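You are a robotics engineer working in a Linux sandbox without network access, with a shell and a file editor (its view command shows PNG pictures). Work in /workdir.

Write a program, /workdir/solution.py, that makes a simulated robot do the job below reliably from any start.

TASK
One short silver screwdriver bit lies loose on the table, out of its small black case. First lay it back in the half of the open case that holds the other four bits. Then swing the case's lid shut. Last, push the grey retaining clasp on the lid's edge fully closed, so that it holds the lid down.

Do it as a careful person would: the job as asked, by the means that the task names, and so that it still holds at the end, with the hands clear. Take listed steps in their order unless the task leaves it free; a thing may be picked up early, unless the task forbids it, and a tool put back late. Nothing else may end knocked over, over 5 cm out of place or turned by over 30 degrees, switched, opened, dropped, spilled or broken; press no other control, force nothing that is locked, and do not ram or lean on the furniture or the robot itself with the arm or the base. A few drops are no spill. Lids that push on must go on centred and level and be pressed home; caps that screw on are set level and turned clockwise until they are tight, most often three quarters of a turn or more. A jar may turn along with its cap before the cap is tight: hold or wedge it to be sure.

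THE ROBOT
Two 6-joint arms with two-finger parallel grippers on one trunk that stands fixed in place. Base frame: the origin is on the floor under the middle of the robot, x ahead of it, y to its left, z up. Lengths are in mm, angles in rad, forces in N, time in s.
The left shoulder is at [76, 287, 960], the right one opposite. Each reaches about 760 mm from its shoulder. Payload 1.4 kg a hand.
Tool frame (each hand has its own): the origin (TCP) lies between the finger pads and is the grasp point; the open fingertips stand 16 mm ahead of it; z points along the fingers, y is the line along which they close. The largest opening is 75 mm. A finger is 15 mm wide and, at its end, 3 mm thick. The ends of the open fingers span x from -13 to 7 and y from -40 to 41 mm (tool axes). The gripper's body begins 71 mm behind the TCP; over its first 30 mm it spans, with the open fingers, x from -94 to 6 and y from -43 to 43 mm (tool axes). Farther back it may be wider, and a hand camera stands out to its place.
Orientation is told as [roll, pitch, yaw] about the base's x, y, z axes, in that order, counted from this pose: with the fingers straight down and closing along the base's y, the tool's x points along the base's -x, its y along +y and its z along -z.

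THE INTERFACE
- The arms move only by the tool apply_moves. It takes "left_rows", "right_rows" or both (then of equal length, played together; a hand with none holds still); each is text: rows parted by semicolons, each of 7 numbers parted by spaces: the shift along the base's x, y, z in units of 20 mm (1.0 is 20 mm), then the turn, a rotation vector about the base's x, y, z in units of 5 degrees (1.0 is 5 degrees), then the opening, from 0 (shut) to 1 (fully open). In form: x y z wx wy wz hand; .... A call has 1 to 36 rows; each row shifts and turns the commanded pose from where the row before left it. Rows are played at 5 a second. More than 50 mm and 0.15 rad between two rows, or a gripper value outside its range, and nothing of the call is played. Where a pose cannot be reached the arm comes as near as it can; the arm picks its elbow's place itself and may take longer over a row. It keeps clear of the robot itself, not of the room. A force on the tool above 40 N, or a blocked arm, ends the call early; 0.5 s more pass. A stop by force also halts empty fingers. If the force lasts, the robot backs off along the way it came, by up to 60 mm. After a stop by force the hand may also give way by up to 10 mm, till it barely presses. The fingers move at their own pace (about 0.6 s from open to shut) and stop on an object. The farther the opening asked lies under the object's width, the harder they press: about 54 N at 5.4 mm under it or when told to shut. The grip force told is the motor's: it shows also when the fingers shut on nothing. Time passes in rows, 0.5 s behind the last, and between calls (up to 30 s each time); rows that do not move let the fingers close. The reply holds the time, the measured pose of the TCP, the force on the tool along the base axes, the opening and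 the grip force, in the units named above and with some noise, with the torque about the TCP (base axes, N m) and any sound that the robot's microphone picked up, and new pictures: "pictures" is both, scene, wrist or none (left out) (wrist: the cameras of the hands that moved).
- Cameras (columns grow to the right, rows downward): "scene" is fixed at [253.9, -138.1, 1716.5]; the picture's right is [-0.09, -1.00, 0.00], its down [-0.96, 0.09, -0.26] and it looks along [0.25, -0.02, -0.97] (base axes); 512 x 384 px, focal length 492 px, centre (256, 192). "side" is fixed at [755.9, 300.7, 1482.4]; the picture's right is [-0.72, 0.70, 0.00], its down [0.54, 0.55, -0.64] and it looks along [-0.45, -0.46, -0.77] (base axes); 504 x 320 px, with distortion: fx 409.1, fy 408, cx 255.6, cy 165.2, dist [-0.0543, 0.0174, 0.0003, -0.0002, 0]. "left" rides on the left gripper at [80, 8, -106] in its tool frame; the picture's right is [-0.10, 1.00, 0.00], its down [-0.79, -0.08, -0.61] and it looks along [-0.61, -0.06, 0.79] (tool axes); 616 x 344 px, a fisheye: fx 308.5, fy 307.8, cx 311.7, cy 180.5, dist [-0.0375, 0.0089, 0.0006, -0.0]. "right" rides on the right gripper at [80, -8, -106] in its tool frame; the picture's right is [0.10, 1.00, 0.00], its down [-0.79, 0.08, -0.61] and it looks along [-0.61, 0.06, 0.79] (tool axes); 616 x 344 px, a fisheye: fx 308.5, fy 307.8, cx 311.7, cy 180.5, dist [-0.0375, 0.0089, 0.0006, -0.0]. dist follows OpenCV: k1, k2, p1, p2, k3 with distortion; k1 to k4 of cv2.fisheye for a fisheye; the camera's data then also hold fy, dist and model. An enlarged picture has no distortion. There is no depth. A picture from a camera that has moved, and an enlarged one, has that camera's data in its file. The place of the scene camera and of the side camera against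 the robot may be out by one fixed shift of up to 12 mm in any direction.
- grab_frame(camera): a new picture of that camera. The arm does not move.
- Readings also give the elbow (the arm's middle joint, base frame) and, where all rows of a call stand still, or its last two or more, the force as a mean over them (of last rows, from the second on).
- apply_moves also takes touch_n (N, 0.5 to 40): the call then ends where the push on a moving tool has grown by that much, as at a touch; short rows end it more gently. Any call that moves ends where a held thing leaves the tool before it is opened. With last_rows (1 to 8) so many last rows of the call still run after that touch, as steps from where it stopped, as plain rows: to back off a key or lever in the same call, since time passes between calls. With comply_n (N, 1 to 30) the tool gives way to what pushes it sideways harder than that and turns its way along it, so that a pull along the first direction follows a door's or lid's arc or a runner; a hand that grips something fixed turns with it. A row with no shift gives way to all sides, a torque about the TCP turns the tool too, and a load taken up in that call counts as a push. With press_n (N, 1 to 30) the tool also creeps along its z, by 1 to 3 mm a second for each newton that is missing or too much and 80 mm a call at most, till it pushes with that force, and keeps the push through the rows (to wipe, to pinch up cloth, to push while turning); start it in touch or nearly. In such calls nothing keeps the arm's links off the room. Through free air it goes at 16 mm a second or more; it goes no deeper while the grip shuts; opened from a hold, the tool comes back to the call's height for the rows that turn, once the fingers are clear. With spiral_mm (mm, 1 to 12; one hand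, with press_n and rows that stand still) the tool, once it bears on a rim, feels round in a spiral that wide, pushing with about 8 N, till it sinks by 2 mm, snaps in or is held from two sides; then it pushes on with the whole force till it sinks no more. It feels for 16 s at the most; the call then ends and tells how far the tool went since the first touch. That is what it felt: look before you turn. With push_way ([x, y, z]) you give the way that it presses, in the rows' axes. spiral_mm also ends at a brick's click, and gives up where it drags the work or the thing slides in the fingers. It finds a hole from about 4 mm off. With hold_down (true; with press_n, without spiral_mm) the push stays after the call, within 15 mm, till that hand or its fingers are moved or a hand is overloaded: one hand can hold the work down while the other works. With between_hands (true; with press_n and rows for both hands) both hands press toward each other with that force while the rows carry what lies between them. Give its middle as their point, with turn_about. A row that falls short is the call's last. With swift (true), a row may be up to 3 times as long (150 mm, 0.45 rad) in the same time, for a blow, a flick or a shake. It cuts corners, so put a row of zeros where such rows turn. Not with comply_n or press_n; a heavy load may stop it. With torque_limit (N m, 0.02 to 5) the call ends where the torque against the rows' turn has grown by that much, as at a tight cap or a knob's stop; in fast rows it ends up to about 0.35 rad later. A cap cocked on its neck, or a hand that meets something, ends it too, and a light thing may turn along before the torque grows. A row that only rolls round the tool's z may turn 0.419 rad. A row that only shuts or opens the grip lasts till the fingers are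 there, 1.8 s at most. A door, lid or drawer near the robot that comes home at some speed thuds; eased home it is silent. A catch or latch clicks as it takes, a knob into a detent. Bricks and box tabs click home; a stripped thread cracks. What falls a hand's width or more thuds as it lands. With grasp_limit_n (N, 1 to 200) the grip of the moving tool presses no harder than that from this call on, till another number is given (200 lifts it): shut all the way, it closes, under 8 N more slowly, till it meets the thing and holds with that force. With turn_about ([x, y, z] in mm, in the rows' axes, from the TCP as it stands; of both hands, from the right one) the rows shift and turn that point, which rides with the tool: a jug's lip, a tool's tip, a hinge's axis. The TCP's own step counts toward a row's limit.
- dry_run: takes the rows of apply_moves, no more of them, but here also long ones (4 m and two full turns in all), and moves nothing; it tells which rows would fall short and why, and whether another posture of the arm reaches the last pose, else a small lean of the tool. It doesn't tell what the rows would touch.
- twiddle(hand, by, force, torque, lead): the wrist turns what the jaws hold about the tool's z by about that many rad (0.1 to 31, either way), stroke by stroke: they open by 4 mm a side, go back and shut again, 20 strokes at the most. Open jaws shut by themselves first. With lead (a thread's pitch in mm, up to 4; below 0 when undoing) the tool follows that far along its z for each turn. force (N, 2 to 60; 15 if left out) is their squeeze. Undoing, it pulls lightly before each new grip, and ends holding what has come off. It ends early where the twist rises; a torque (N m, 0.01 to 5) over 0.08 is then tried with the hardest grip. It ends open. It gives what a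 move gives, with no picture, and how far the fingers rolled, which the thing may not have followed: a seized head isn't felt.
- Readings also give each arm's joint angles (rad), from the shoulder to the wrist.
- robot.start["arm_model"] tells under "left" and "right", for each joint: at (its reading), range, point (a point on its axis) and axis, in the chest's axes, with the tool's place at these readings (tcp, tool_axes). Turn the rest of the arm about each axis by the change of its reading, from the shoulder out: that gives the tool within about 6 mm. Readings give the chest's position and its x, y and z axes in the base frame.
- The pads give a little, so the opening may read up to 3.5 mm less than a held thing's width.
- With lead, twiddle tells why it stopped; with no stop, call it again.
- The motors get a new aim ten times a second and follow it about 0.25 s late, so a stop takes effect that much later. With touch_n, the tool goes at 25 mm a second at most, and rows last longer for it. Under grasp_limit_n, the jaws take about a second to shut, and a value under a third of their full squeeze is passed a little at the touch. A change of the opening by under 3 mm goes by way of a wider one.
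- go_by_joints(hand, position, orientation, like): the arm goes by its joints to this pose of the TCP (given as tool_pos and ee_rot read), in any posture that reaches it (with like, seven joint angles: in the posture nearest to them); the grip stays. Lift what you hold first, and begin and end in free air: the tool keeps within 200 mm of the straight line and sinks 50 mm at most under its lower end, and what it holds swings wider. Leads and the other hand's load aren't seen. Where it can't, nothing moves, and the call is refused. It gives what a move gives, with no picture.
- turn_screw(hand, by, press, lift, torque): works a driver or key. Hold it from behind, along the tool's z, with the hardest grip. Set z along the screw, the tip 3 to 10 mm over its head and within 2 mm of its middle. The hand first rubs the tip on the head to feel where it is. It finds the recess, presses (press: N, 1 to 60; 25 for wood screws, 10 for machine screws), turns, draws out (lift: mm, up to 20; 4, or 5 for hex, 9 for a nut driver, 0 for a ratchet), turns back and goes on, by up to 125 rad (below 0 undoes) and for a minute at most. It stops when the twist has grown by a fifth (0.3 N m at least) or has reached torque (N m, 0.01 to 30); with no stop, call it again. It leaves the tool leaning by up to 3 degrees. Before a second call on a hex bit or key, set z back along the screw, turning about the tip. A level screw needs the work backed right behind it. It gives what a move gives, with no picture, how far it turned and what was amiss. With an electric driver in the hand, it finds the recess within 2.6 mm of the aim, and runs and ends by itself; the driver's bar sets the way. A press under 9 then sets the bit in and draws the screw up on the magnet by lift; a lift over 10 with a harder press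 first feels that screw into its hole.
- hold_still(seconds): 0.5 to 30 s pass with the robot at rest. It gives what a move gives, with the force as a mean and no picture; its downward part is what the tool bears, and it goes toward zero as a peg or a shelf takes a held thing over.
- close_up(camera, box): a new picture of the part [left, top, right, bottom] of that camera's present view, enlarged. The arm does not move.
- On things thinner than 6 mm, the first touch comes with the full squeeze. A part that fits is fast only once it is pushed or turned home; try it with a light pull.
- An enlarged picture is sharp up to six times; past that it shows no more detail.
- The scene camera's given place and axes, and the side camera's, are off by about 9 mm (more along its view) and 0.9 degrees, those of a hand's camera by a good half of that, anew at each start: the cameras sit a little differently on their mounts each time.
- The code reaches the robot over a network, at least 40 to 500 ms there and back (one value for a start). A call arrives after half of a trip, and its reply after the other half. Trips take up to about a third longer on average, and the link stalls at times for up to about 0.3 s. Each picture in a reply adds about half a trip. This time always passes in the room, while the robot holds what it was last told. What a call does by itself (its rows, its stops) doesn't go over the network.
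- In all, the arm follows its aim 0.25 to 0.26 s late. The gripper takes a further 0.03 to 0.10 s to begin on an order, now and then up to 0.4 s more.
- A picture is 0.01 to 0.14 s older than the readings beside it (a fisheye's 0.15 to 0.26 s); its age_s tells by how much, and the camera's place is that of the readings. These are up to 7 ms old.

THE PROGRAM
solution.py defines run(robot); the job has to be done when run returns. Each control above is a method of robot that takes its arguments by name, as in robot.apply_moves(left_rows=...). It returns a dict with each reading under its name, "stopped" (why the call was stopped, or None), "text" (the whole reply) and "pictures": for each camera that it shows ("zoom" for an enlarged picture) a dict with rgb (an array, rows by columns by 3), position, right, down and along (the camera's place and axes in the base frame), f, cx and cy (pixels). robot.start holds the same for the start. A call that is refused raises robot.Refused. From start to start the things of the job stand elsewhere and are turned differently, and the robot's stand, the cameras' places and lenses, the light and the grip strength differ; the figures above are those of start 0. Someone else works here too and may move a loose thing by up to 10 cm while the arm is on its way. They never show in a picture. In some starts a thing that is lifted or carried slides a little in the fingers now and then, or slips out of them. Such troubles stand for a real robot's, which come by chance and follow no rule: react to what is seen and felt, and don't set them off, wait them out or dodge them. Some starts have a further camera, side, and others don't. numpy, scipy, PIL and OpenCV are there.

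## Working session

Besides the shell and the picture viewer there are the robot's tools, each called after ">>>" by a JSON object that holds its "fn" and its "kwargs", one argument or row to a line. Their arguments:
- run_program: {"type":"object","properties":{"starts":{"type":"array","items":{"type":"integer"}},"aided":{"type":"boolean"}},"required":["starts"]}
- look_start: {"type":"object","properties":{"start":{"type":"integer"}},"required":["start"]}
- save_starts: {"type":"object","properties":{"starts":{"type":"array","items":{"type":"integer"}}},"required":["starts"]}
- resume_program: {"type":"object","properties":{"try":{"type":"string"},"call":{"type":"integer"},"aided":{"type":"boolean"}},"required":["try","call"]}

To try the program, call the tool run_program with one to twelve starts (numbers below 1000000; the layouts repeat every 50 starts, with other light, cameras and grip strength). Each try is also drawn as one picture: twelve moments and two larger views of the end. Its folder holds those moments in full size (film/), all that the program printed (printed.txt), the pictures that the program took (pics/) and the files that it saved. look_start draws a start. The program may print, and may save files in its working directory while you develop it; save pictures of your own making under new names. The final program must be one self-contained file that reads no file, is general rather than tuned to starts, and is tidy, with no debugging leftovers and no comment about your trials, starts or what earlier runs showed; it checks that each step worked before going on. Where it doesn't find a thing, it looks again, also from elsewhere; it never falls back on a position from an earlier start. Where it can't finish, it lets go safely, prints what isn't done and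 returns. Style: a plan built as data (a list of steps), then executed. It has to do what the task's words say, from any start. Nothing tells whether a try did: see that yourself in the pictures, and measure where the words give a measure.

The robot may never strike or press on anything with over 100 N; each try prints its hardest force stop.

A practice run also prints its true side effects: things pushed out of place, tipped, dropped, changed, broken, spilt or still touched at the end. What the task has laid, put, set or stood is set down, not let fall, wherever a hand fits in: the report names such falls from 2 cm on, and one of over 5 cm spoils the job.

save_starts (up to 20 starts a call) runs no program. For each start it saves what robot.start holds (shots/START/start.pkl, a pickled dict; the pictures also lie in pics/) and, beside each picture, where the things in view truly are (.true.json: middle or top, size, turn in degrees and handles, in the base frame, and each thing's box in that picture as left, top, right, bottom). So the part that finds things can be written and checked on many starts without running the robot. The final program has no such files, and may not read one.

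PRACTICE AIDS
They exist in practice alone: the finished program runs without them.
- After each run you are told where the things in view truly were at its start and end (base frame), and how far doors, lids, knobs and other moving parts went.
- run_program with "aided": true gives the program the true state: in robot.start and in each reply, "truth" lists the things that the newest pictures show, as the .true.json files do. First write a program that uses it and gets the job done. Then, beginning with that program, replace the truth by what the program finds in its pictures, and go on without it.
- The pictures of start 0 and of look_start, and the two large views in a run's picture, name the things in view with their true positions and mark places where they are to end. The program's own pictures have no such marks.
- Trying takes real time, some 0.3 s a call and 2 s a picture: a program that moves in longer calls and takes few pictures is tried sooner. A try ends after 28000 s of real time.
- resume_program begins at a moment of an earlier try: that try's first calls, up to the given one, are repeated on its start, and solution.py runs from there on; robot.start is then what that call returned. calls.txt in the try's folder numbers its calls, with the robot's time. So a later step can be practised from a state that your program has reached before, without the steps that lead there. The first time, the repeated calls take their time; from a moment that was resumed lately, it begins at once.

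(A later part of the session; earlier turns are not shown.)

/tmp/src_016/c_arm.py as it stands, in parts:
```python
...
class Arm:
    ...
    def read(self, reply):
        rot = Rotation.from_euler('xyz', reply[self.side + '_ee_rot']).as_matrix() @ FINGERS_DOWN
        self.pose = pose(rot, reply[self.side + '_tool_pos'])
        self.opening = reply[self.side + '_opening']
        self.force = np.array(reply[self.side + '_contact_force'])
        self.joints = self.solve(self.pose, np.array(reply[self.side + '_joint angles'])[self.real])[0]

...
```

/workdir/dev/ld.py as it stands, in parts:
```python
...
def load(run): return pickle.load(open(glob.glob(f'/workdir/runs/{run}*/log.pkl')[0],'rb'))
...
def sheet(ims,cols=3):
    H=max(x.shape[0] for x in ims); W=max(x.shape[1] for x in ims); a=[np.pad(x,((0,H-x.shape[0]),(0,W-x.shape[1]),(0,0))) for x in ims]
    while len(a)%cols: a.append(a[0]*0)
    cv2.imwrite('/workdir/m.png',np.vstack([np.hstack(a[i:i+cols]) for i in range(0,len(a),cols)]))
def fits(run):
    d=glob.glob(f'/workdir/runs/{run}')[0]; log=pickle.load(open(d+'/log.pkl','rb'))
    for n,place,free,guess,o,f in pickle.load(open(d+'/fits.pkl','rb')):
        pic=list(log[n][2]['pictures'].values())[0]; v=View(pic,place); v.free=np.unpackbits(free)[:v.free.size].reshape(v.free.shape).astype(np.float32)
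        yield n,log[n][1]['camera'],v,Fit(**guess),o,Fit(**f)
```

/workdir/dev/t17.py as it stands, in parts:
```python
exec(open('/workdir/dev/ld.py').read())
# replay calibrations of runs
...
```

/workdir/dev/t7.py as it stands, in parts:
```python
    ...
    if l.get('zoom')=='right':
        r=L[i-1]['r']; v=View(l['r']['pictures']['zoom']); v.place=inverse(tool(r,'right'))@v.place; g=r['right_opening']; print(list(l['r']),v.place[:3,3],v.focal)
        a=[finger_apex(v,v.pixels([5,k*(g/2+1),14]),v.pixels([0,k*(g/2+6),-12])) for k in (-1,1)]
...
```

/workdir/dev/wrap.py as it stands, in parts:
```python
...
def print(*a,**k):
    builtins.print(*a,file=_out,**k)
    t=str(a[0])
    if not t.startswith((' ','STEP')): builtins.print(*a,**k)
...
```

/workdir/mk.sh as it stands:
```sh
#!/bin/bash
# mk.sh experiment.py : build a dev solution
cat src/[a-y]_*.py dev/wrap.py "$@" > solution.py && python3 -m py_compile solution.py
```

>>> {"fn": "resume_program", "kwargs": {
  "try": "016_start8",
  "call": 71,
  "aided": true
}}

```text
start 8: the program ran to its end; ended at 108 s after 19 calls; force stops 0; side effects: bit case clasp is still touched; picture: runs/017_start8/film.png
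truly, at the start (base frame, mm): narrow slotted bit middle [444.0, -60.0, 803.0], turned -16.0 degrees; bit case top [500.0, 0.0, 803.0], turned -90.0 degrees; bit case lid middle [500.0, 69.0, 805.0], turned to -0.0 degrees (shut 180.0, open 0.0); bit case clasp middle [500.0, 114.0, 815.0], turned to -0.0 degrees (shut 90.0, open 0.0); small cross-head bit middle [485.0, 0.0, 807.0], turned -90.0 degrees; wide slotted bit middle [500.0, 0.0, 807.0], turned -90.0 degrees; bit case middle [500.0, -2.0, 809.0], turned -90.0 degrees; large cross-head bit middle [515.0, 0.0, 807.0], turned -90.0 degrees; hex bit middle [530.0, 0.0, 807.0], turned -90.0 degrees
truly, at the end (base frame, mm): narrow slotted bit middle [473.0, -3.0, 807.0], turned 89.0 degrees; bit case top [501.0, -4.0, 803.0], turned -90.0 degrees; bit case lid middle [501.0, 2.0, 841.0], turned to 161.8 degrees (shut 180.0, open 0.0); bit case clasp middle [501.0, -44.0, 845.0], turned to 4.8 degrees (shut 90.0, open 0.0); large cross-head bit middle [516.0, -4.0, 807.0], turned -90.0 degrees; hex bit middle [531.0, -4.0, 807.0], turned -90.0 degrees; bit case middle [501.0, -6.0, 809.0], turned -90.0 degrees; wide slotted bit middle [501.0, -4.0, 807.0], turned -90.0 degrees; small cross-head bit middle [486.0, -4.0, 807.0], turned -90.0 degrees; guitar tone knob middle [670.0, -283.0, 853.0], turned to 150.0 degrees (shut 0.0, open 300.0); hex key middle [781.0, 29.0, 806.0], turned -90.0 degrees; guitar volume knob middle [698.0, -299.0, 853.0], turned to 0.0 degrees (shut 0.0, open 300.0); parts tray middle [822.0, 74.0, 820.0], turned -93.0 degrees; ash test board middle [690.0, 320.0, 821.0], turned 0.0 degrees; electric guitar middle [1066.0, -398.0, 829.0], turned -30.0 degrees; sanding block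 middle [630.0, 460.0, 815.0], turned -10.0 degrees
truly, parts that move: bit case lid turns from 180 (shut) to 0 (open) degrees: -0 at the start, -0 to 161.8 on the way, 161.8 at the end; bit case clasp turns from 90 (shut) to 0 (open) degrees: -0 at the start, -0 to 7.3 on the way, 4.8 at the end; guitar tone knob turns from 0 (shut) to 300 (open) degrees: 150 at the start, 150 to 150 on the way, 150 at the end; guitar volume knob turns from 0 (shut) to 300 (open) degrees: 0 at the start, 0 to 0 on the way, 0 at the end
```

```bash
cd /workdir && cat runs/017_start8/dbg.txt; ls runs/016_start8/film; python3 - <<'E'
import pickle
log=pickle.load(open('runs/016_start8/log.pkl','rb'))
for n in range(62,77):
    r=log[n][2]
    T=[(t['name'],t.get('now')) for t in r.get('truth',[]) if 'lid' in t['name'] or 'clasp' in t['name']]
    print(n,log[n][0],r.get('t'),T)
E
```

```text
  TRUE start lid 134.3 clasp 5.9 case [501.0, -4.0, 803.0] -90.0 0
  TRUE left_rows 0 lid 134.2 clasp 5.9 case [501.0, -4.0, 803.0] -90.0 0
  TRUE left_rows 2 lid 134.2 clasp 5.9 case [501.0, -4.0, 803.0] -90.0 0
  TRUE left_rows 4 lid 134.1 clasp 5.8 case [501.0, -4.0, 803.0] -90.0 0
  TRUE right_rows 0 lid 137.2 clasp 5.6 case [501.0, -4.0, 803.0] -90.0 0
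  TRUE right_rows 2 lid 142.1 clasp 5.4 case [501.0, -4.0, 803.0] -90.0 0
  TRUE right_rows 4 lid 148.1 clasp 5.3 case [501.0, -4.0, 803.0] -90.0 0
  TRUE right_rows 6 lid 153.8 clasp 5.0 case [501.0, -4.0, 803.0] -90.0 0
  TRUE right_rows 8 lid 159.7 clasp 5.0 case [501.0, -4.0, 803.0] -90.0 0
  TRUE right_rows 10 lid 161.4 clasp 4.8 case [501.0, -4.0, 803.0] -90.0 0
00_0s.png
01_11s.png
02_23s.png
03_51s.png
04_66s.png
05_84s.png
06_109s.png
07_122s.png
08_146s.png
09_176s.png
10_207s.png
11_222s.png
62 close_up None [('bit case lid', -0.0), ('bit case clasp', -0.0)]
63 apply_moves 86.6 [('bit case lid', 0.8), ('bit case clasp', 0.6)]
64 apply_moves 91.2 [('bit case lid', 82.9), ('bit case clasp', 8.9)]
65 grab_frame None [('bit case lid', 83.0), ('bit case clasp', 8.9)]
66 close_up None [('bit case lid', 83.0), ('bit case clasp', 8.9)]
67 close_up None [('bit case lid', 83.0), ('bit case clasp', 8.9)]
68 apply_moves 95.4 [('bit case lid', 126.6), ('bit case clasp', 8.9)]
69 grab_frame None [('bit case lid', 126.7), ('bit case clasp', 8.9)]
70 close_up None [('bit case lid', 126.8), ('bit case clasp', 8.9)]
71 close_up None [('bit case lid', 126.9), ('bit case clasp', 9.0)]
72 apply_moves 98.4 [('bit case lid', 64.3), ('bit case clasp', 9.4)]
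73 apply_moves 101.4 [('bit case lid', 64.2), ('bit case clasp', 9.5)]
74 apply_moves 108.7 [('bit case lid', 64.0), ('bit case clasp', 9.7)]
75 apply_moves 111.0 [('bit case lid', 64.0), ('bit case clasp', 9.7)]
76 grab_frame None [('bit case lid', 64.0), ('bit case clasp', 9.7)]
```

```bash
cd /workdir && ./mk.sh && python3 - <<'E'
exec(open('dev/ld.py').read())
ims=[]
for run in ('016_start8','016_start32','016_start49','016_start19'):
    log=load(run)
    k=0
    for n,(name,a,r) in enumerate(log):
        if name=='close_up' and a['camera']=='right':
            last=[x for x in log[:n] if 'right_opening' in x[2]][-1][2]
            b=a['box']
            if 2<last['right_opening']<9 and b[2]-b[0]<200:
                im=r['pictures']['zoom']['rgb']; im=(255*(im[:,:,::-1]/255)**.65).astype('uint8').copy()
                cv2.putText(im,f'{run} {n} {b}',(4,16),0,.5,(255,0,0),2)
                ims.append(cv2.resize(im,None,fx=.7,fy=.7))
print(len(ims),ims[0].shape); sheet(ims,3)
E
```

```text
12 (431, 431, 3)
```

View /workdir/m.png

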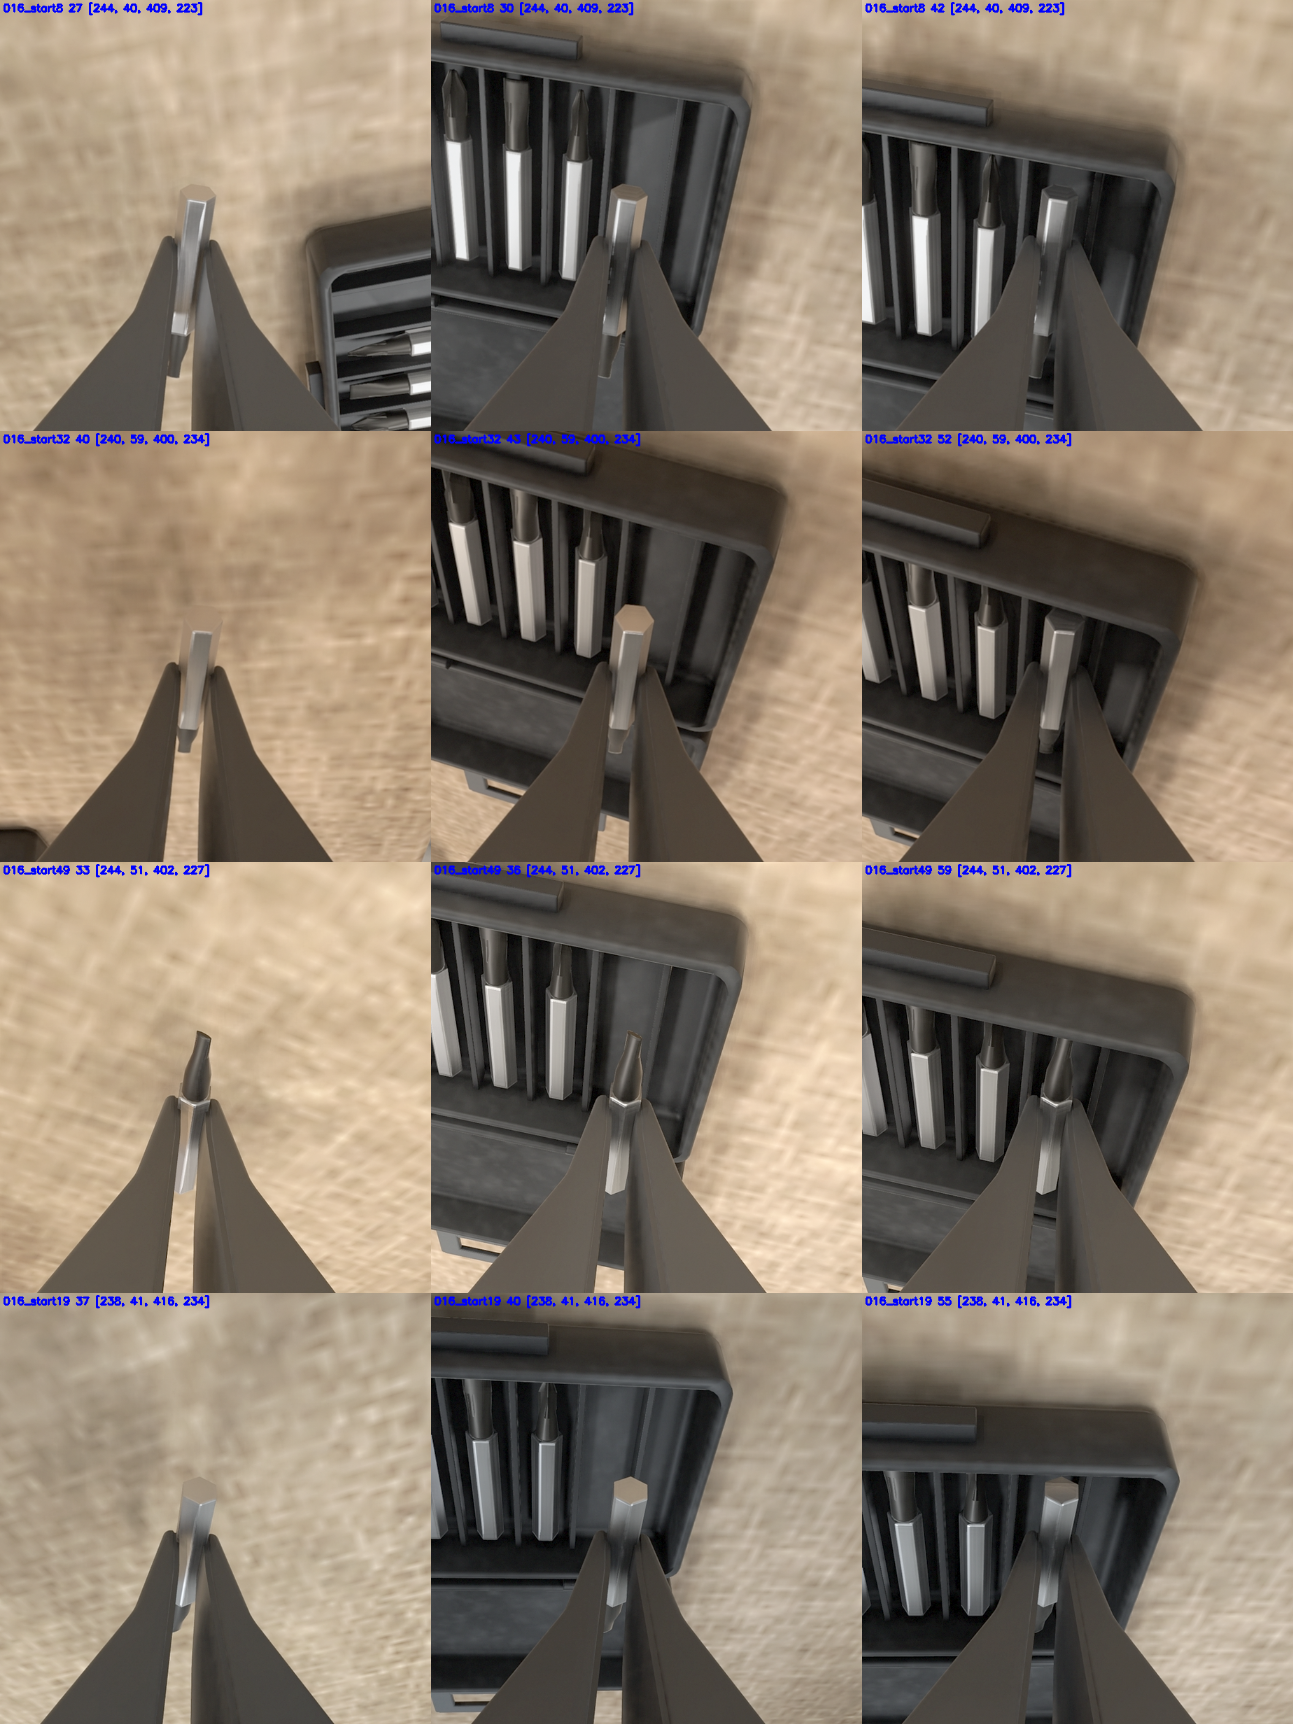

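>>> {"fn": "run_program", "kwargs": {
  "starts": [102,103,105,109,110,111,112,113,114,115],
  "aided": true
}}

```text
start 102: the program crashed; ended at 166 s after 130 calls; force stops 0; side effects: none; picture: runs/018_start102/film.png
truly, at the start (base frame, mm): narrow slotted bit middle [471.0, -227.0, 803.0], turned 137.0 degrees; bit case top [550.0, 0.0, 803.0], turned -90.0 degrees; bit case lid middle [550.0, 69.0, 805.0], turned to -0.0 degrees (shut 180.0, open 0.0); bit case clasp middle [550.0, 114.0, 815.0], turned to -0.0 degrees (shut 90.0, open 0.0); small cross-head bit middle [535.0, 0.0, 807.0], turned -90.0 degrees; wide slotted bit middle [550.0, 0.0, 807.0], turned -90.0 degrees; bit case middle [550.0, -2.0, 809.0], turned -90.0 degrees; large cross-head bit middle [565.0, 0.0, 807.0], turned -90.0 degrees; hex bit middle [580.0, 0.0, 807.0], turned -90.0 degrees
truly, at the end (base frame, mm): narrow slotted bit middle [521.0, -6.0, 807.0], turned -90.0 degrees; bit case top [551.0, -5.0, 803.0], turned -90.0 degrees; bit case lid middle [551.0, 29.0, 855.0], turned to 112.3 degrees (shut 180.0, open 0.0); bit case clasp middle [551.0, 1.0, 892.0], turned to 8.3 degrees (shut 90.0, open 0.0); small cross-head bit middle [536.0, -4.0, 807.0], turned -90.0 degrees; sanding block middle [680.0, 460.0, 815.0], turned -10.0 degrees; wide slotted bit middle [551.0, -4.0, 807.0], turned -90.0 degrees; bit case middle [551.0, -6.0, 809.0], turned -90.0 degrees; large cross-head bit middle [566.0, -4.0, 807.0], turned -90.0 degrees; ash test board middle [740.0, 320.0, 821.0], turned 0.0 degrees; hex bit middle [581.0, -4.0, 807.0], turned -90.0 degrees; guitar tone knob middle [720.0, -283.0, 853.0], turned to 150.0 degrees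 (shut 0.0, open 300.0); guitar volume knob middle [748.0, -299.0, 853.0], turned to 0.0 degrees (shut 0.0, open 300.0)
truly, parts that move: bit case lid turns from 180 (shut) to 0 (open) degrees: -0 at the start, -0 to 112.3 on the way, 112.3 at the end; bit case clasp turns from 90 (shut) to 0 (open) degrees: -0 at the start, -0 to 8.3 on the way, 8.3 at the end; guitar tone knob turns from 0 (shut) to 300 (open) degrees: 150 at the start, 150 to 150 on the way, 150 at the end; guitar volume knob turns from 0 (shut) to 300 (open) degrees: 0 at the start, 0 to 0 on the way, 0 at the end; pickup selector switch turns from -28 (shut) to 28 (open) degrees: -28 at the start, -28 to -28 on the way, -28 at the end
Traceback (most recent call last):
  File "solution.py", line 1062, in run
    try: experiment(s)
         ~~~~~~~~~~^^^
  File "solution.py", line 1028, in run
    if not carry_out(job, step):
           ~~~~~~~~~^^^^^^^^^^^
  File "solution.py", line 1019, in carry_out
    job.find_case()
    ~~~~~~~~~~~~~^^
  File "solution.py", line 728, in find_case
    raise Trouble('the case was not found')
<run_path>.Trouble: the case was not found

start 103: the program ran to its end; ended at 193 s after 125 calls; force stops 0; side effects: none; picture: runs/018_start103/film.png
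truly, at the start (base frame, mm): narrow slotted bit middle [519.0, -207.0, 803.0], turned -56.0 degrees; bit case top [500.0, 50.0, 803.0], turned -90.0 degrees; bit case lid middle [500.0, 119.0, 805.0], turned to -0.0 degrees (shut 180.0, open 0.0); bit case clasp middle [500.0, 164.0, 815.0], turned to -0.0 degrees (shut 90.0, open 0.0); small cross-head bit middle [485.0, 50.0, 807.0], turned -90.0 degrees; wide slotted bit middle [500.0, 50.0, 807.0], turned -90.0 degrees; bit case middle [500.0, 48.0, 809.0], turned -90.0 degrees; large cross-head bit middle [515.0, 50.0, 807.0], turned -90.0 degrees; hex bit middle [530.0, 50.0, 807.0], turned -90.0 degrees
truly, at the end (base frame, mm): narrow slotted bit middle [470.0, 49.0, 807.0], turned 91.0 degrees; bit case top [500.0, 50.0, 803.0], turned -89.0 degrees; bit case lid middle [500.0, 50.0, 831.0], turned to 180.0 degrees (shut 180.0, open 0.0); bit case clasp middle [501.0, 16.0, 810.0], turned to 90.0 degrees (shut 90.0, open 0.0); small cross-head bit middle [485.0, 50.0, 807.0], turned -89.0 degrees; wide slotted bit middle [500.0, 50.0, 807.0], turned -89.0 degrees; bit case middle [500.0, 48.0, 809.0], turned -89.0 degrees; large cross-head bit middle [515.0, 51.0, 807.0], turned -89.0 degrees; hex bit middle [530.0, 51.0, 807.0], turned -89.0 degrees; ash test board middle [690.0, 370.0, 821.0], turned 0.0 degrees; sanding block middle [630.0, 510.0, 815.0], turned -10.0 degrees; guitar tone knob middle [670.0, -233.0, 853.0], turned to 150.0 degrees (shut 0.0, open 300.0); guitar volume knob middle [698.0, -249.0, 853.0], turned to 0.0 degrees (shut 0.0, open 300.0); large screwdriver middle [820.0, -468.0, 817.0], turned 24.0 degrees
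truly, parts that move: bit case lid turns from 180 (shut) to 0 (open) degrees: -0 at the start, -0 to 180 on the way, 180 at the end; bit case clasp turns from 90 (shut) to 0 (open) degrees: -0 at the start, -0 to 90.1 on the way, 90 at the end; guitar tone knob turns from 0 (shut) to 300 (open) degrees: 150 at the start, 150 to 150 on the way, 150 at the end; guitar volume knob turns from 0 (shut) to 300 (open) degrees: 0 at the start, 0 to 0 on the way, 0 at the end; neck pickup slides from -3 (shut) to 2 (open) mm: -0 at the start, -0 to -0 on the way, -0 at the end; pickup selector switch turns from -28 (shut) to 28 (open) degrees: -28 at the start, -28 to -28 on the way, -28 at the end
! 87 None ['heard: thud']
Done: the bit is in the case, the lid is shut and the clasp is closed.

start 105: the program ran to its end; ended at 196 s after 132 calls; force stops 0; side effects: none; picture: runs/018_start105/film.png
truly, at the start (base frame, mm): narrow slotted bit middle [399.0, -45.0, 803.0], turned -53.0 degrees; bit case top [500.0, 50.0, 803.0], turned -90.0 degrees; bit case lid middle [500.0, 119.0, 805.0], turned to -0.0 degrees (shut 180.0, open 0.0); bit case clasp middle [500.0, 164.0, 815.0], turned to -0.0 degrees (shut 90.0, open 0.0); small cross-head bit middle [485.0, 50.0, 807.0], turned -90.0 degrees; wide slotted bit middle [500.0, 50.0, 807.0], turned -90.0 degrees; bit case middle [500.0, 48.0, 809.0], turned -90.0 degrees; large cross-head bit middle [515.0, 50.0, 807.0], turned -90.0 degrees; hex bit middle [530.0, 50.0, 807.0], turned -90.0 degrees
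truly, at the end (base frame, mm): narrow slotted bit middle [470.0, 49.0, 807.0], turned -89.0 degrees; bit case top [500.0, 49.0, 803.0], turned -90.0 degrees; bit case lid middle [500.0, 49.0, 831.0], turned to 180.0 degrees (shut 180.0, open 0.0); bit case clasp middle [500.0, 14.0, 810.0], turned to 90.0 degrees (shut 90.0, open 0.0); wide slotted bit middle [500.0, 49.0, 807.0], turned -90.0 degrees; bit case middle [500.0, 47.0, 809.0], turned -90.0 degrees; large cross-head bit middle [515.0, 49.0, 807.0], turned -90.0 degrees; hex bit middle [530.0, 49.0, 807.0], turned -90.0 degrees; ash test board middle [690.0, 370.0, 821.0], turned 0.0 degrees; sanding block middle [630.0, 510.0, 815.0], turned -10.0 degrees; guitar tone knob middle [670.0, -233.0, 853.0], turned to 150.0 degrees (shut 0.0, open 300.0); guitar volume knob middle [698.0, -249.0, 853.0], turned to 0.0 degrees (shut 0.0, open 300.0); pickup selector switch middle [727.0, -263.0, 858.0], turned to -28.0 degrees (shut -28.0, open 28.0); large screwdriver middle [820.0, -468.0, 817.0], turned 24.0 degrees; diagonal pliers middle [792.0, -528.0, 805.0], turned -131.0 degrees
truly, parts that move: bit case lid turns from 180 (shut) to 0 (open) degrees: -0 at the start, -0 to 180 on the way, 180 at the end; bit case clasp turns from 90 (shut) to 0 (open) degrees: -0 at the start, -0 to 90 on the way, 90 at the end; guitar tone knob turns from 0 (shut) to 300 (open) degrees: 150 at the start, 150 to 150 on the way, 150 at the end; guitar volume knob turns from 0 (shut) to 300 (open) degrees: 0 at the start, 0 to 0 on the way, 0 at the end; pickup selector switch turns from -28 (shut) to 28 (open) degrees: -28 at the start, -28 to -28 on the way, -28 at the end
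find the case: the right camera does not show its fingertips
! 100 None ['heard: thud']
Done: the bit is in the case, the lid is shut and the clasp is closed.

start 109: the program ran to its end; ended at 371 s after 257 calls; force stops 0; side effects: none; picture: runs/018_start109/film.png
truly, at the start (base frame, mm): narrow slotted bit middle [524.0, -110.0, 803.0], turned 23.0 degrees; bit case top [500.0, 50.0, 803.0], turned -90.0 degrees; bit case lid middle [500.0, 119.0, 805.0], turned to -0.0 degrees (shut 180.0, open 0.0); bit case clasp middle [500.0, 164.0, 815.0], turned to -0.0 degrees (shut 90.0, open 0.0); small cross-head bit middle [485.0, 50.0, 807.0], turned -90.0 degrees; wide slotted bit middle [500.0, 50.0, 807.0], turned -90.0 degrees; bit case middle [500.0, 48.0, 809.0], turned -90.0 degrees; large cross-head bit middle [515.0, 50.0, 807.0], turned -90.0 degrees; hex bit middle [530.0, 50.0, 807.0], turned -90.0 degrees
truly, at the end (base frame, mm): narrow slotted bit middle [474.0, 31.0, 807.0], turned 100.0 degrees; bit case top [502.0, 35.0, 803.0], turned -81.0 degrees; bit case lid middle [492.0, 103.0, 805.0], turned to 0.0 degrees (shut 180.0, open 0.0); bit case clasp middle [487.0, 137.0, 827.0], turned to 90.0 degrees (shut 90.0, open 0.0); small cross-head bit middle [487.0, 33.0, 807.0], turned -81.0 degrees; wide slotted bit middle [502.0, 36.0, 807.0], turned -82.0 degrees; bit case middle [503.0, 33.0, 809.0], turned -81.0 degrees; large cross-head bit middle [517.0, 38.0, 807.0], turned -82.0 degrees; hex bit middle [532.0, 40.0, 807.0], turned -82.0 degrees; ash test board middle [690.0, 370.0, 821.0], turned 0.0 degrees; sanding block middle [630.0, 510.0, 815.0], turned -10.0 degrees; guitar tone knob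 middle [670.0, -233.0, 853.0], turned to 150.0 degrees (shut 0.0, open 300.0); guitar volume knob middle [698.0, -249.0, 853.0], turned to 0.0 degrees (shut 0.0, open 300.0); pickup selector switch middle [727.0, -263.0, 858.0], turned to -28.0 degrees (shut -28.0, open 28.0); large screwdriver middle [820.0, -468.0, 817.0], turned 24.0 degrees
truly, parts that move: bit case lid turns from 180 (shut) to 0 (open) degrees: -0 at the start, -0 to 114.3 on the way, 0 at the end; bit case clasp turns from 90 (shut) to 0 (open) degrees: -0 at the start, -0 to 90.3 on the way, 90 at the end; guitar tone knob turns from 0 (shut) to 300 (open) degrees: 150 at the start, 150 to 150 on the way, 150 at the end; guitar volume knob turns from 0 (shut) to 300 (open) degrees: 0 at the start, 0 to 0 on the way, 0 at the end; pickup selector switch turns from -28 (shut) to 28 (open) degrees: -28 at the start, -28 to -28 on the way, -28 at the end
Not done: swing the lid shut; push the clasp closed

start 110: the program ran to its end; ended at 248 s after 178 calls; force stops 0; side effects: none; picture: runs/018_start110/film.png
truly, at the start (base frame, mm): narrow slotted bit middle [403.0, -123.0, 803.0], turned -112.0 degrees; bit case top [550.0, -50.0, 803.0], turned -90.0 degrees; bit case lid middle [550.0, 19.0, 805.0], turned to -0.0 degrees (shut 180.0, open 0.0); bit case clasp middle [550.0, 64.0, 815.0], turned to -0.0 degrees (shut 90.0, open 0.0); small cross-head bit middle [535.0, -50.0, 807.0], turned -90.0 degrees; wide slotted bit middle [550.0, -50.0, 807.0], turned -90.0 degrees; bit case middle [550.0, -52.0, 809.0], turned -90.0 degrees; large cross-head bit middle [565.0, -50.0, 807.0], turned -90.0 degrees; hex bit middle [580.0, -50.0, 807.0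], turned -90.0 degrees
truly, at the end (base frame, mm): narrow slotted bit middle [521.0, -52.0, 807.0], turned -91.0 degrees; bit case top [550.0, -53.0, 803.0], turned -90.0 degrees; bit case lid middle [550.0, -53.0, 831.0], turned to 180.0 degrees (shut 180.0, open 0.0); bit case clasp middle [550.0, -87.0, 810.0], turned to 90.0 degrees (shut 90.0, open 0.0); sanding block middle [680.0, 410.0, 815.0], turned -10.0 degrees; guitar tone knob middle [720.0, -333.0, 853.0], turned to 150.0 degrees (shut 0.0, open 300.0); ash test board middle [740.0, 270.0, 821.0], turned 0.0 degrees; small cross-head bit middle [535.0, -52.0, 807.0], turned -90.0 degrees; wide slotted bit middle [550.0, -52.0, 807.0], turned -90.0 degrees; bit case middle [550.0, -55.0, 809.0], turned -90.0 degrees; large cross-head bit middle [565.0, -52.0, 807.0], turned -90.0 degrees; hex bit middle [580.0, -52.0, 807.0], turned -90.0 degrees; yellow felt pad middle [770.0, 490.0, 823.0], turned -90.0 degrees
truly, parts that move: bit case lid turns from 180 (shut) to 0 (open) degrees: -0 at the start, -0 to 180 on the way, 180 at the end; bit case clasp turns from 90 (shut) to 0 (open) degrees: -0 at the start, -0 to 90 on the way, 90 at the end; guitar tone knob turns from 0 (shut) to 300 (open) degrees: 150 at the start, 150 to 150 on the way, 150 at the end; guitar volume knob turns from 0 (shut) to 300 (open) degrees: 0 at the start, 0 to 0 on the way, 0 at the end; pickup selector switch turns from -28 (shut) to 28 (open) degrees: -28 at the start, -28 to -28 on the way, -28 at the end
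lay the bit in the case: the fingers did not meet the table
! 134 None ['heard: thud']
Done: the bit is in the case, the lid is shut and the clasp is closed.

start 111: the program ran to its end; ended at 312 s after 216 calls; force stops 0; side effects: bit case was pushed out of place; picture: runs/018_start111/film.png
truly, at the start (base frame, mm): narrow slotted bit middle [423.0, -214.0, 803.0], turned -95.0 degrees; bit case top [500.0, 0.0, 803.0], turned -90.0 degrees; bit case lid middle [500.0, 69.0, 805.0], turned to -0.0 degrees (shut 180.0, open 0.0); bit case clasp middle [500.0, 114.0, 815.0], turned to -0.0 degrees (shut 90.0, open 0.0); small cross-head bit middle [485.0, 0.0, 807.0], turned -90.0 degrees; wide slotted bit middle [500.0, 0.0, 807.0], turned -90.0 degrees; bit case middle [500.0, -2.0, 809.0], turned -90.0 degrees; large cross-head bit middle [515.0, 0.0, 807.0], turned -90.0 degrees; hex bit middle [530.0, 0.0, 807.0], turned -90.0 degrees
truly, at the end (base frame, mm): narrow slotted bit middle [485.0, -63.0, 807.0], turned -83.0 degrees; bit case top [513.0, -56.0, 803.0], turned -84.0 degrees; bit case lid middle [506.0, 13.0, 805.0], turned to -0.0 degrees (shut 180.0, open 0.0); bit case clasp middle [501.0, 58.0, 815.0], turned to 0.3 degrees (shut 90.0, open 0.0); sanding block middle [630.0, 460.0, 815.0], turned -10.0 degrees; ash test board middle [690.0, 320.0, 821.0], turned 0.0 degrees; guitar tone knob middle [670.0, -283.0, 853.0], turned to 150.0 degrees (shut 0.0, open 300.0); guitar volume knob middle [698.0, -299.0, 853.0], turned to 0.0 degrees (shut 0.0, open 300.0); pickup selector switch middle [728.0, -313.0, 858.0], turned to -28.0 degrees (shut -28.0, open 28.0); small cross-head bit middle [498.0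, -57.0, 807.0], turned -84.0 degrees; wide slotted bit middle [513.0, -55.0, 807.0], turned -84.0 degrees; large cross-head bit middle [528.0, -53.0, 807.0], turned -84.0 degrees; bit case middle [514.0, -57.0, 809.0], turned -84.0 degrees; hex bit middle [543.0, -52.0, 807.0], turned -84.0 degrees; yellow felt pad middle [720.0, 540.0, 823.0], turned -90.0 degrees; large screwdriver middle [820.0, -518.0, 817.0], turned 24.0 degrees
truly, parts that move: bit case lid turns from 180 (shut) to 0 (open) degrees: -0 at the start, -0 to -0 on the way, -0 at the end; bit case clasp turns from 90 (shut) to 0 (open) degrees: -0 at the start, -0 to 0.3 on the way, 0.3 at the end; guitar tone knob turns from 0 (shut) to 300 (open) degrees: 150 at the start, 150 to 150 on the way, 150 at the end; guitar volume knob turns from 0 (shut) to 300 (open) degrees: 0 at the start, 0 to 0 on the way, 0 at the end; pickup selector switch turns from -28 (shut) to 28 (open) degrees: -28 at the start, -28 to -28 on the way, -28 at the end
find the case: the left camera does not show its fingertips
Not done: swing the lid shut; push the clasp closed

start 112: the program ran to its end; ended at 159 s after 109 calls; force stops 0; side effects: none; picture: runs/018_start112/film.png
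truly, at the start (base frame, mm): narrow slotted bit middle [409.0, -113.0, 803.0], turned 28.0 degrees; bit case top [550.0, 0.0, 803.0], turned -90.0 degrees; bit case lid middle [550.0, 69.0, 805.0], turned to -0.0 degrees (shut 180.0, open 0.0); bit case clasp middle [550.0, 114.0, 815.0], turned to -0.0 degrees (shut 90.0, open 0.0); small cross-head bit middle [535.0, 0.0, 807.0], turned -90.0 degrees; wide slotted bit middle [550.0, 0.0, 807.0], turned -90.0 degrees; bit case middle [550.0, -2.0, 809.0], turned -90.0 degrees; large cross-head bit middle [565.0, 0.0, 807.0], turned -90.0 degrees; hex bit middle [580.0, 0.0, 807.0], turned -90.0 degrees
truly, at the end (base frame, mm): narrow slotted bit middle [522.0, -1.0, 807.0], turned 90.0 degrees; bit case top [551.0, -3.0, 803.0], turned -89.0 degrees; bit case lid middle [551.0, -3.0, 831.0], turned to 180.0 degrees (shut 180.0, open 0.0); bit case clasp middle [551.0, -37.0, 810.0], turned to 90.0 degrees (shut 90.0, open 0.0); sanding block middle [680.0, 460.0, 815.0], turned -10.0 degrees; wide slotted bit middle [551.0, -3.0, 807.0], turned -89.0 degrees; bit case middle [551.0, -5.0, 809.0], turned -89.0 degrees; large cross-head bit middle [566.0, -2.0, 807.0], turned -89.0 degrees; ash test board middle [740.0, 320.0, 821.0], turned 0.0 degrees; hex bit middle [581.0, -2.0, 807.0], turned -89.0 degrees; guitar tone knob middle [720.0, -283.0, 853.0], turned to 150.0 degrees (shut 0.0, open 300.0); guitar volume knob middle [748.0, -299.0, 853.0], turned to 0.0 degrees (shut 0.0, open 300.0)
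truly, parts that move: bit case lid turns from 180 (shut) to 0 (open) degrees: -0 at the start, -0 to 180 on the way, 180 at the end; bit case clasp turns from 90 (shut) to 0 (open) degrees: -0 at the start, -0 to 90.1 on the way, 90 at the end; guitar tone knob turns from 0 (shut) to 300 (open) degrees: 150 at the start, 150 to 150 on the way, 150 at the end; guitar volume knob turns from 0 (shut) to 300 (open) degrees: 0 at the start, 0 to 0 on the way, 0 at the end; pickup selector switch turns from -28 (shut) to 28 (open) degrees: -28 at the start, -28 to -28 on the way, -28 at the end; neck pickup slides from -3 (shut) to 2 (open) mm: -0 at the start, -0 to -0 on the way, -0 at the end
! 79 None ['heard: thud']
Done: the bit is in the case, the lid is shut and the clasp is closed.

start 113: the program ran to its end; ended at 286 s after 185 calls; force stops 0; side effects: bit case was pushed out of place; picture: runs/018_start113/film.png
truly, at the start (base frame, mm): narrow slotted bit middle [486.0, -42.0, 803.0], turned -49.0 degrees; bit case top [500.0, 50.0, 803.0], turned -90.0 degrees; bit case lid middle [500.0, 119.0, 805.0], turned to -0.0 degrees (shut 180.0, open 0.0); bit case clasp middle [500.0, 164.0, 815.0], turned to -0.0 degrees (shut 90.0, open 0.0); small cross-head bit middle [485.0, 50.0, 807.0], turned -90.0 degrees; wide slotted bit middle [500.0, 50.0, 807.0], turned -90.0 degrees; bit case middle [500.0, 48.0, 809.0], turned -90.0 degrees; large cross-head bit middle [515.0, 50.0, 807.0], turned -90.0 degrees; hex bit middle [530.0, 50.0, 807.0], turned -90.0 degrees; guitar tone knob middle [670.0, -233.0, 853.0], turned to 150.0 degrees (shut 0.0, open 300.0)
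truly, at the end (base frame, mm): narrow slotted bit middle [485.0, 109.0, 813.0], turned 86.0 degrees; bit case top [529.0, 110.0, 803.0], turned -96.0 degrees; bit case lid middle [536.0, 179.0, 805.0], turned to -0.0 degrees (shut 180.0, open 0.0); bit case clasp middle [540.0, 224.0, 815.0], turned to -0.0 degrees (shut 90.0, open 0.0); small cross-head bit middle [515.0, 112.0, 807.0], turned -95.0 degrees; wide slotted bit middle [529.0, 110.0, 807.0], turned -96.0 degrees; bit case middle [529.0, 109.0, 809.0], turned -96.0 degrees; large cross-head bit middle [544.0, 109.0, 807.0], turned -96.0 degrees; hex bit middle [559.0, 107.0, 807.0], turned -96.0 degrees; ash test board middle [690.0, 370.0, 821.0], turned 0.0 degrees; sanding block middle [630.0, 510.0, 815.0], turned -10.0 degrees; guitar tone knob middle [670.0, -233.0, 853.0], turned to 150.0 degrees (shut 0.0, open 300.0); guitar volume knob middle [698.0, -249.0, 853.0], turned to 0.0 degrees (shut 0.0, open 300.0); pickup selector switch middle [727.0, -263.0, 858.0], turned to -28.0 degrees (shut -28.0, open 28.0); large screwdriver middle [820.0, -468.0, 817.0], turned 24.0 degrees
truly, parts that move: bit case lid turns from 180 (shut) to 0 (open) degrees: -0 at the start, -0 to 0.1 on the way, -0 at the end; bit case clasp turns from 90 (shut) to 0 (open) degrees: -0 at the start, -0 to -0 on the way, -0 at the end; guitar tone knob turns from 0 (shut) to 300 (open) degrees: 150 at the start, 150 to 150 on the way, 150 at the end; guitar volume knob turns from 0 (shut) to 300 (open) degrees: 0 at the start, 0 to 0 on the way, 0 at the end; pickup selector switch turns from -28 (shut) to 28 (open) degrees: -28 at the start, -28 to -28 on the way, -28 at the end
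lay the bit in the case: the bit is out of reach
lay the bit in the case: the right hand does not come to rest at its place
! 150 None ['right hand out of reach, approached as far as the arm can: row 18 (row 18: the arm would meet the other arm; short by 16.0 mm and ']
! 152 None ['right hand out of reach, approached as far as the arm can: row 1 (row 1: the arm would meet the other arm; short by 29.0 mm and 0.']
! 154 None ['right hand out of reach, approached as far as the arm can: row 1 (row 1: the arm would meet the other arm; short by 24.0 mm and 0.']
lay the bit in the case: the right hand does not get a steady view of the case
! 175 None ['right hand out of reach, approached as far as the arm can: row 18 (row 18: the arm would meet the other arm; short by 7.0 mm and 0']
! 177 None ['right hand out of reach, approached as far as the arm can: row 1 (row 1: the arm would meet the other arm; short by 21.0 mm and 0.']
! 179 None ['right hand out of reach, approached as far as the arm can: row 1 (row 1: the arm would meet the other arm; short by 21.0 mm and 0.']
lay the bit in the case: the right hand does not get a steady view of the case
Not done: lay the bit in the case; swing the lid shut; push the clasp closed

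start 114: the program ran to its end; ended at 196 s after 174 calls; force stops 0; side effects: none; picture: runs/018_start114/film.png
truly, at the start (base frame, mm): narrow slotted bit middle [353.0, -114.0, 803.0], turned -147.0 degrees; bit case top [500.0, 50.0, 803.0], turned -90.0 degrees; bit case lid middle [500.0, 119.0, 805.0], turned to -0.0 degrees (shut 180.0, open 0.0); bit case clasp middle [500.0, 164.0, 815.0], turned to -0.0 degrees (shut 90.0, open 0.0); small cross-head bit middle [485.0, 50.0, 807.0], turned -90.0 degrees; wide slotted bit middle [500.0, 50.0, 807.0], turned -90.0 degrees; bit case middle [500.0, 48.0, 809.0], turned -90.0 degrees; large cross-head bit middle [515.0, 50.0, 807.0], turned -90.0 degrees; hex bit middle [530.0, 50.0, 807.0], turned -90.0 degrees; ash test board middle [690.0, 370.0, 821.0], turned 0.0 degrees
truly, at the end (base frame, mm): narrow slotted bit middle [470.0, 48.0, 807.0], turned -89.0 degrees; bit case top [500.0, 51.0, 803.0], turned -89.0 degrees; bit case lid middle [500.0, 51.0, 831.0], turned to 180.0 degrees (shut 180.0, open 0.0); bit case clasp middle [501.0, 16.0, 810.0], turned to 90.0 degrees (shut 90.0, open 0.0); small cross-head bit middle [485.0, 51.0, 807.0], turned -89.0 degrees; bit case middle [500.0, 49.0, 809.0], turned -89.0 degrees; ash test board middle [690.0, 370.0, 821.0], turned 0.0 degrees; sanding block middle [630.0, 510.0, 815.0], turned -10.0 degrees; guitar tone knob middle [670.0, -233.0, 853.0], turned to 150.0 degrees (shut 0.0, open 300.0); guitar volume knob middle [698.0, -249.0, 853.0], turned to 0.0 degrees (shut 0.0, open 300.0); pickup selector switch middle [728.0, -263.0, 858.0], turned to -28.0 degrees (shut -28.0, open 28.0); large screwdriver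 middle [820.0, -468.0, 817.0], turned 24.0 degrees
truly, parts that move: bit case lid turns from 180 (shut) to 0 (open) degrees: -0 at the start, -0 to 180 on the way, 180 at the end; bit case clasp turns from 90 (shut) to 0 (open) degrees: -0 at the start, -0 to 90 on the way, 90 at the end; guitar tone knob turns from 0 (shut) to 300 (open) degrees: 150 at the start, 150 to 150 on the way, 150 at the end; guitar volume knob turns from 0 (shut) to 300 (open) degrees: 0 at the start, 0 to 0 on the way, 0 at the end; pickup selector switch turns from -28 (shut) to 28 (open) degrees: -28 at the start, -28 to -28 on the way, -28 at the end
! 127 None ['heard: thud']
Done: the bit is in the case, the lid is shut and the clasp is closed.

start 115: the program ran to its end; ended at 287 s after 178 calls; force stops 0; side effects: none; picture: runs/018_start115/film.png
truly, at the start (base frame, mm): narrow slotted bit middle [428.0, -325.0, 803.0], turned -50.0 degrees; bit case top [450.0, -50.0, 803.0], turned -90.0 degrees; bit case lid middle [450.0, 19.0, 805.0], turned to -0.0 degrees (shut 180.0, open 0.0); bit case clasp middle [450.0, 64.0, 815.0], turned to -0.0 degrees (shut 90.0, open 0.0); small cross-head bit middle [435.0, -50.0, 807.0], turned -90.0 degrees; wide slotted bit middle [450.0, -50.0, 807.0], turned -90.0 degrees; bit case middle [450.0, -52.0, 809.0], turned -90.0 degrees; large cross-head bit middle [465.0, -50.0, 807.0], turned -90.0 degrees; hex bit middle [480.0, -50.0, 807.0], turned -90.0 degrees; ash test board middle [640.0, 270.0, 821.0], turned 0.0 degrees; guitar tone knob middle [620.0, -333.0, 853.0], turned to 150.0 degrees (shut 0.0, open 300.0); sanding block middle [580.0, 410.0, 815.0], turned -10.0 degrees; guitar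 volume knob middle [648.0, -349.0, 853.0], turned to 0.0 degrees (shut 0.0, open 300.0)
truly, at the end (base frame, mm): narrow slotted bit middle [418.0, -53.0, 807.0], turned 91.0 degrees; bit case top [449.0, -53.0, 803.0], turned -89.0 degrees; bit case lid middle [449.0, -53.0, 831.0], turned to 180.0 degrees (shut 180.0, open 0.0); bit case clasp middle [450.0, -88.0, 810.0], turned to 90.0 degrees (shut 90.0, open 0.0); sanding block middle [580.0, 410.0, 815.0], turned -10.0 degrees; guitar tone knob middle [620.0, -333.0, 853.0], turned to 150.0 degrees (shut 0.0, open 300.0); ash test board middle [640.0, 270.0, 821.0], turned 0.0 degrees; guitar volume knob middle [648.0, -349.0, 853.0], turned to 0.0 degrees (shut 0.0, open 300.0); pickup selector switch middle [677.0, -363.0, 858.0], turned to -28.0 degrees (shut -28.0, open 28.0); yellow felt pad middle [670.0, 490.0, 823.0], turned -90.0 degrees; small cross-head bit middle [435.0, -53.0, 807.0], turned -89.0 degrees; wide slotted bit middle [449.0, -52.0, 807.0], turned -89.0 degrees; large cross-head bit middle [464.0, -52.0, 807.0], turned -89.0 degrees; bit case middle [449.0, -55.0, 809.0], turned -89.0 degrees; hex bit middle [479.0, -52.0, 807.0], turned -89.0 degrees; white felt pad middle [750.0, 400.0, 823.0], turned -90.0 degrees
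truly, parts that move: bit case lid turns from 180 (shut) to 0 (open) degrees: -0 at the start, -0 to 180 on the way, 180 at the end; bit case clasp turns from 90 (shut) to 0 (open) degrees: -0 at the start, -0 to 90.1 on the way, 90 at the end; guitar tone knob turns from 0 (shut) to 300 (open) degrees: 150 at the start, 150 to 150 on the way, 150 at the end; guitar volume knob turns from 0 (shut) to 300 (open) degrees: 0 at the start, 0 to 0 on the way, 0 at the end; pickup selector switch turns from -28 (shut) to 28 (open) degrees: -28 at the start, -28 to -28 on the way, -28 at the end
Done: the bit is in the case, the lid is shut and the clasp is closed.
```

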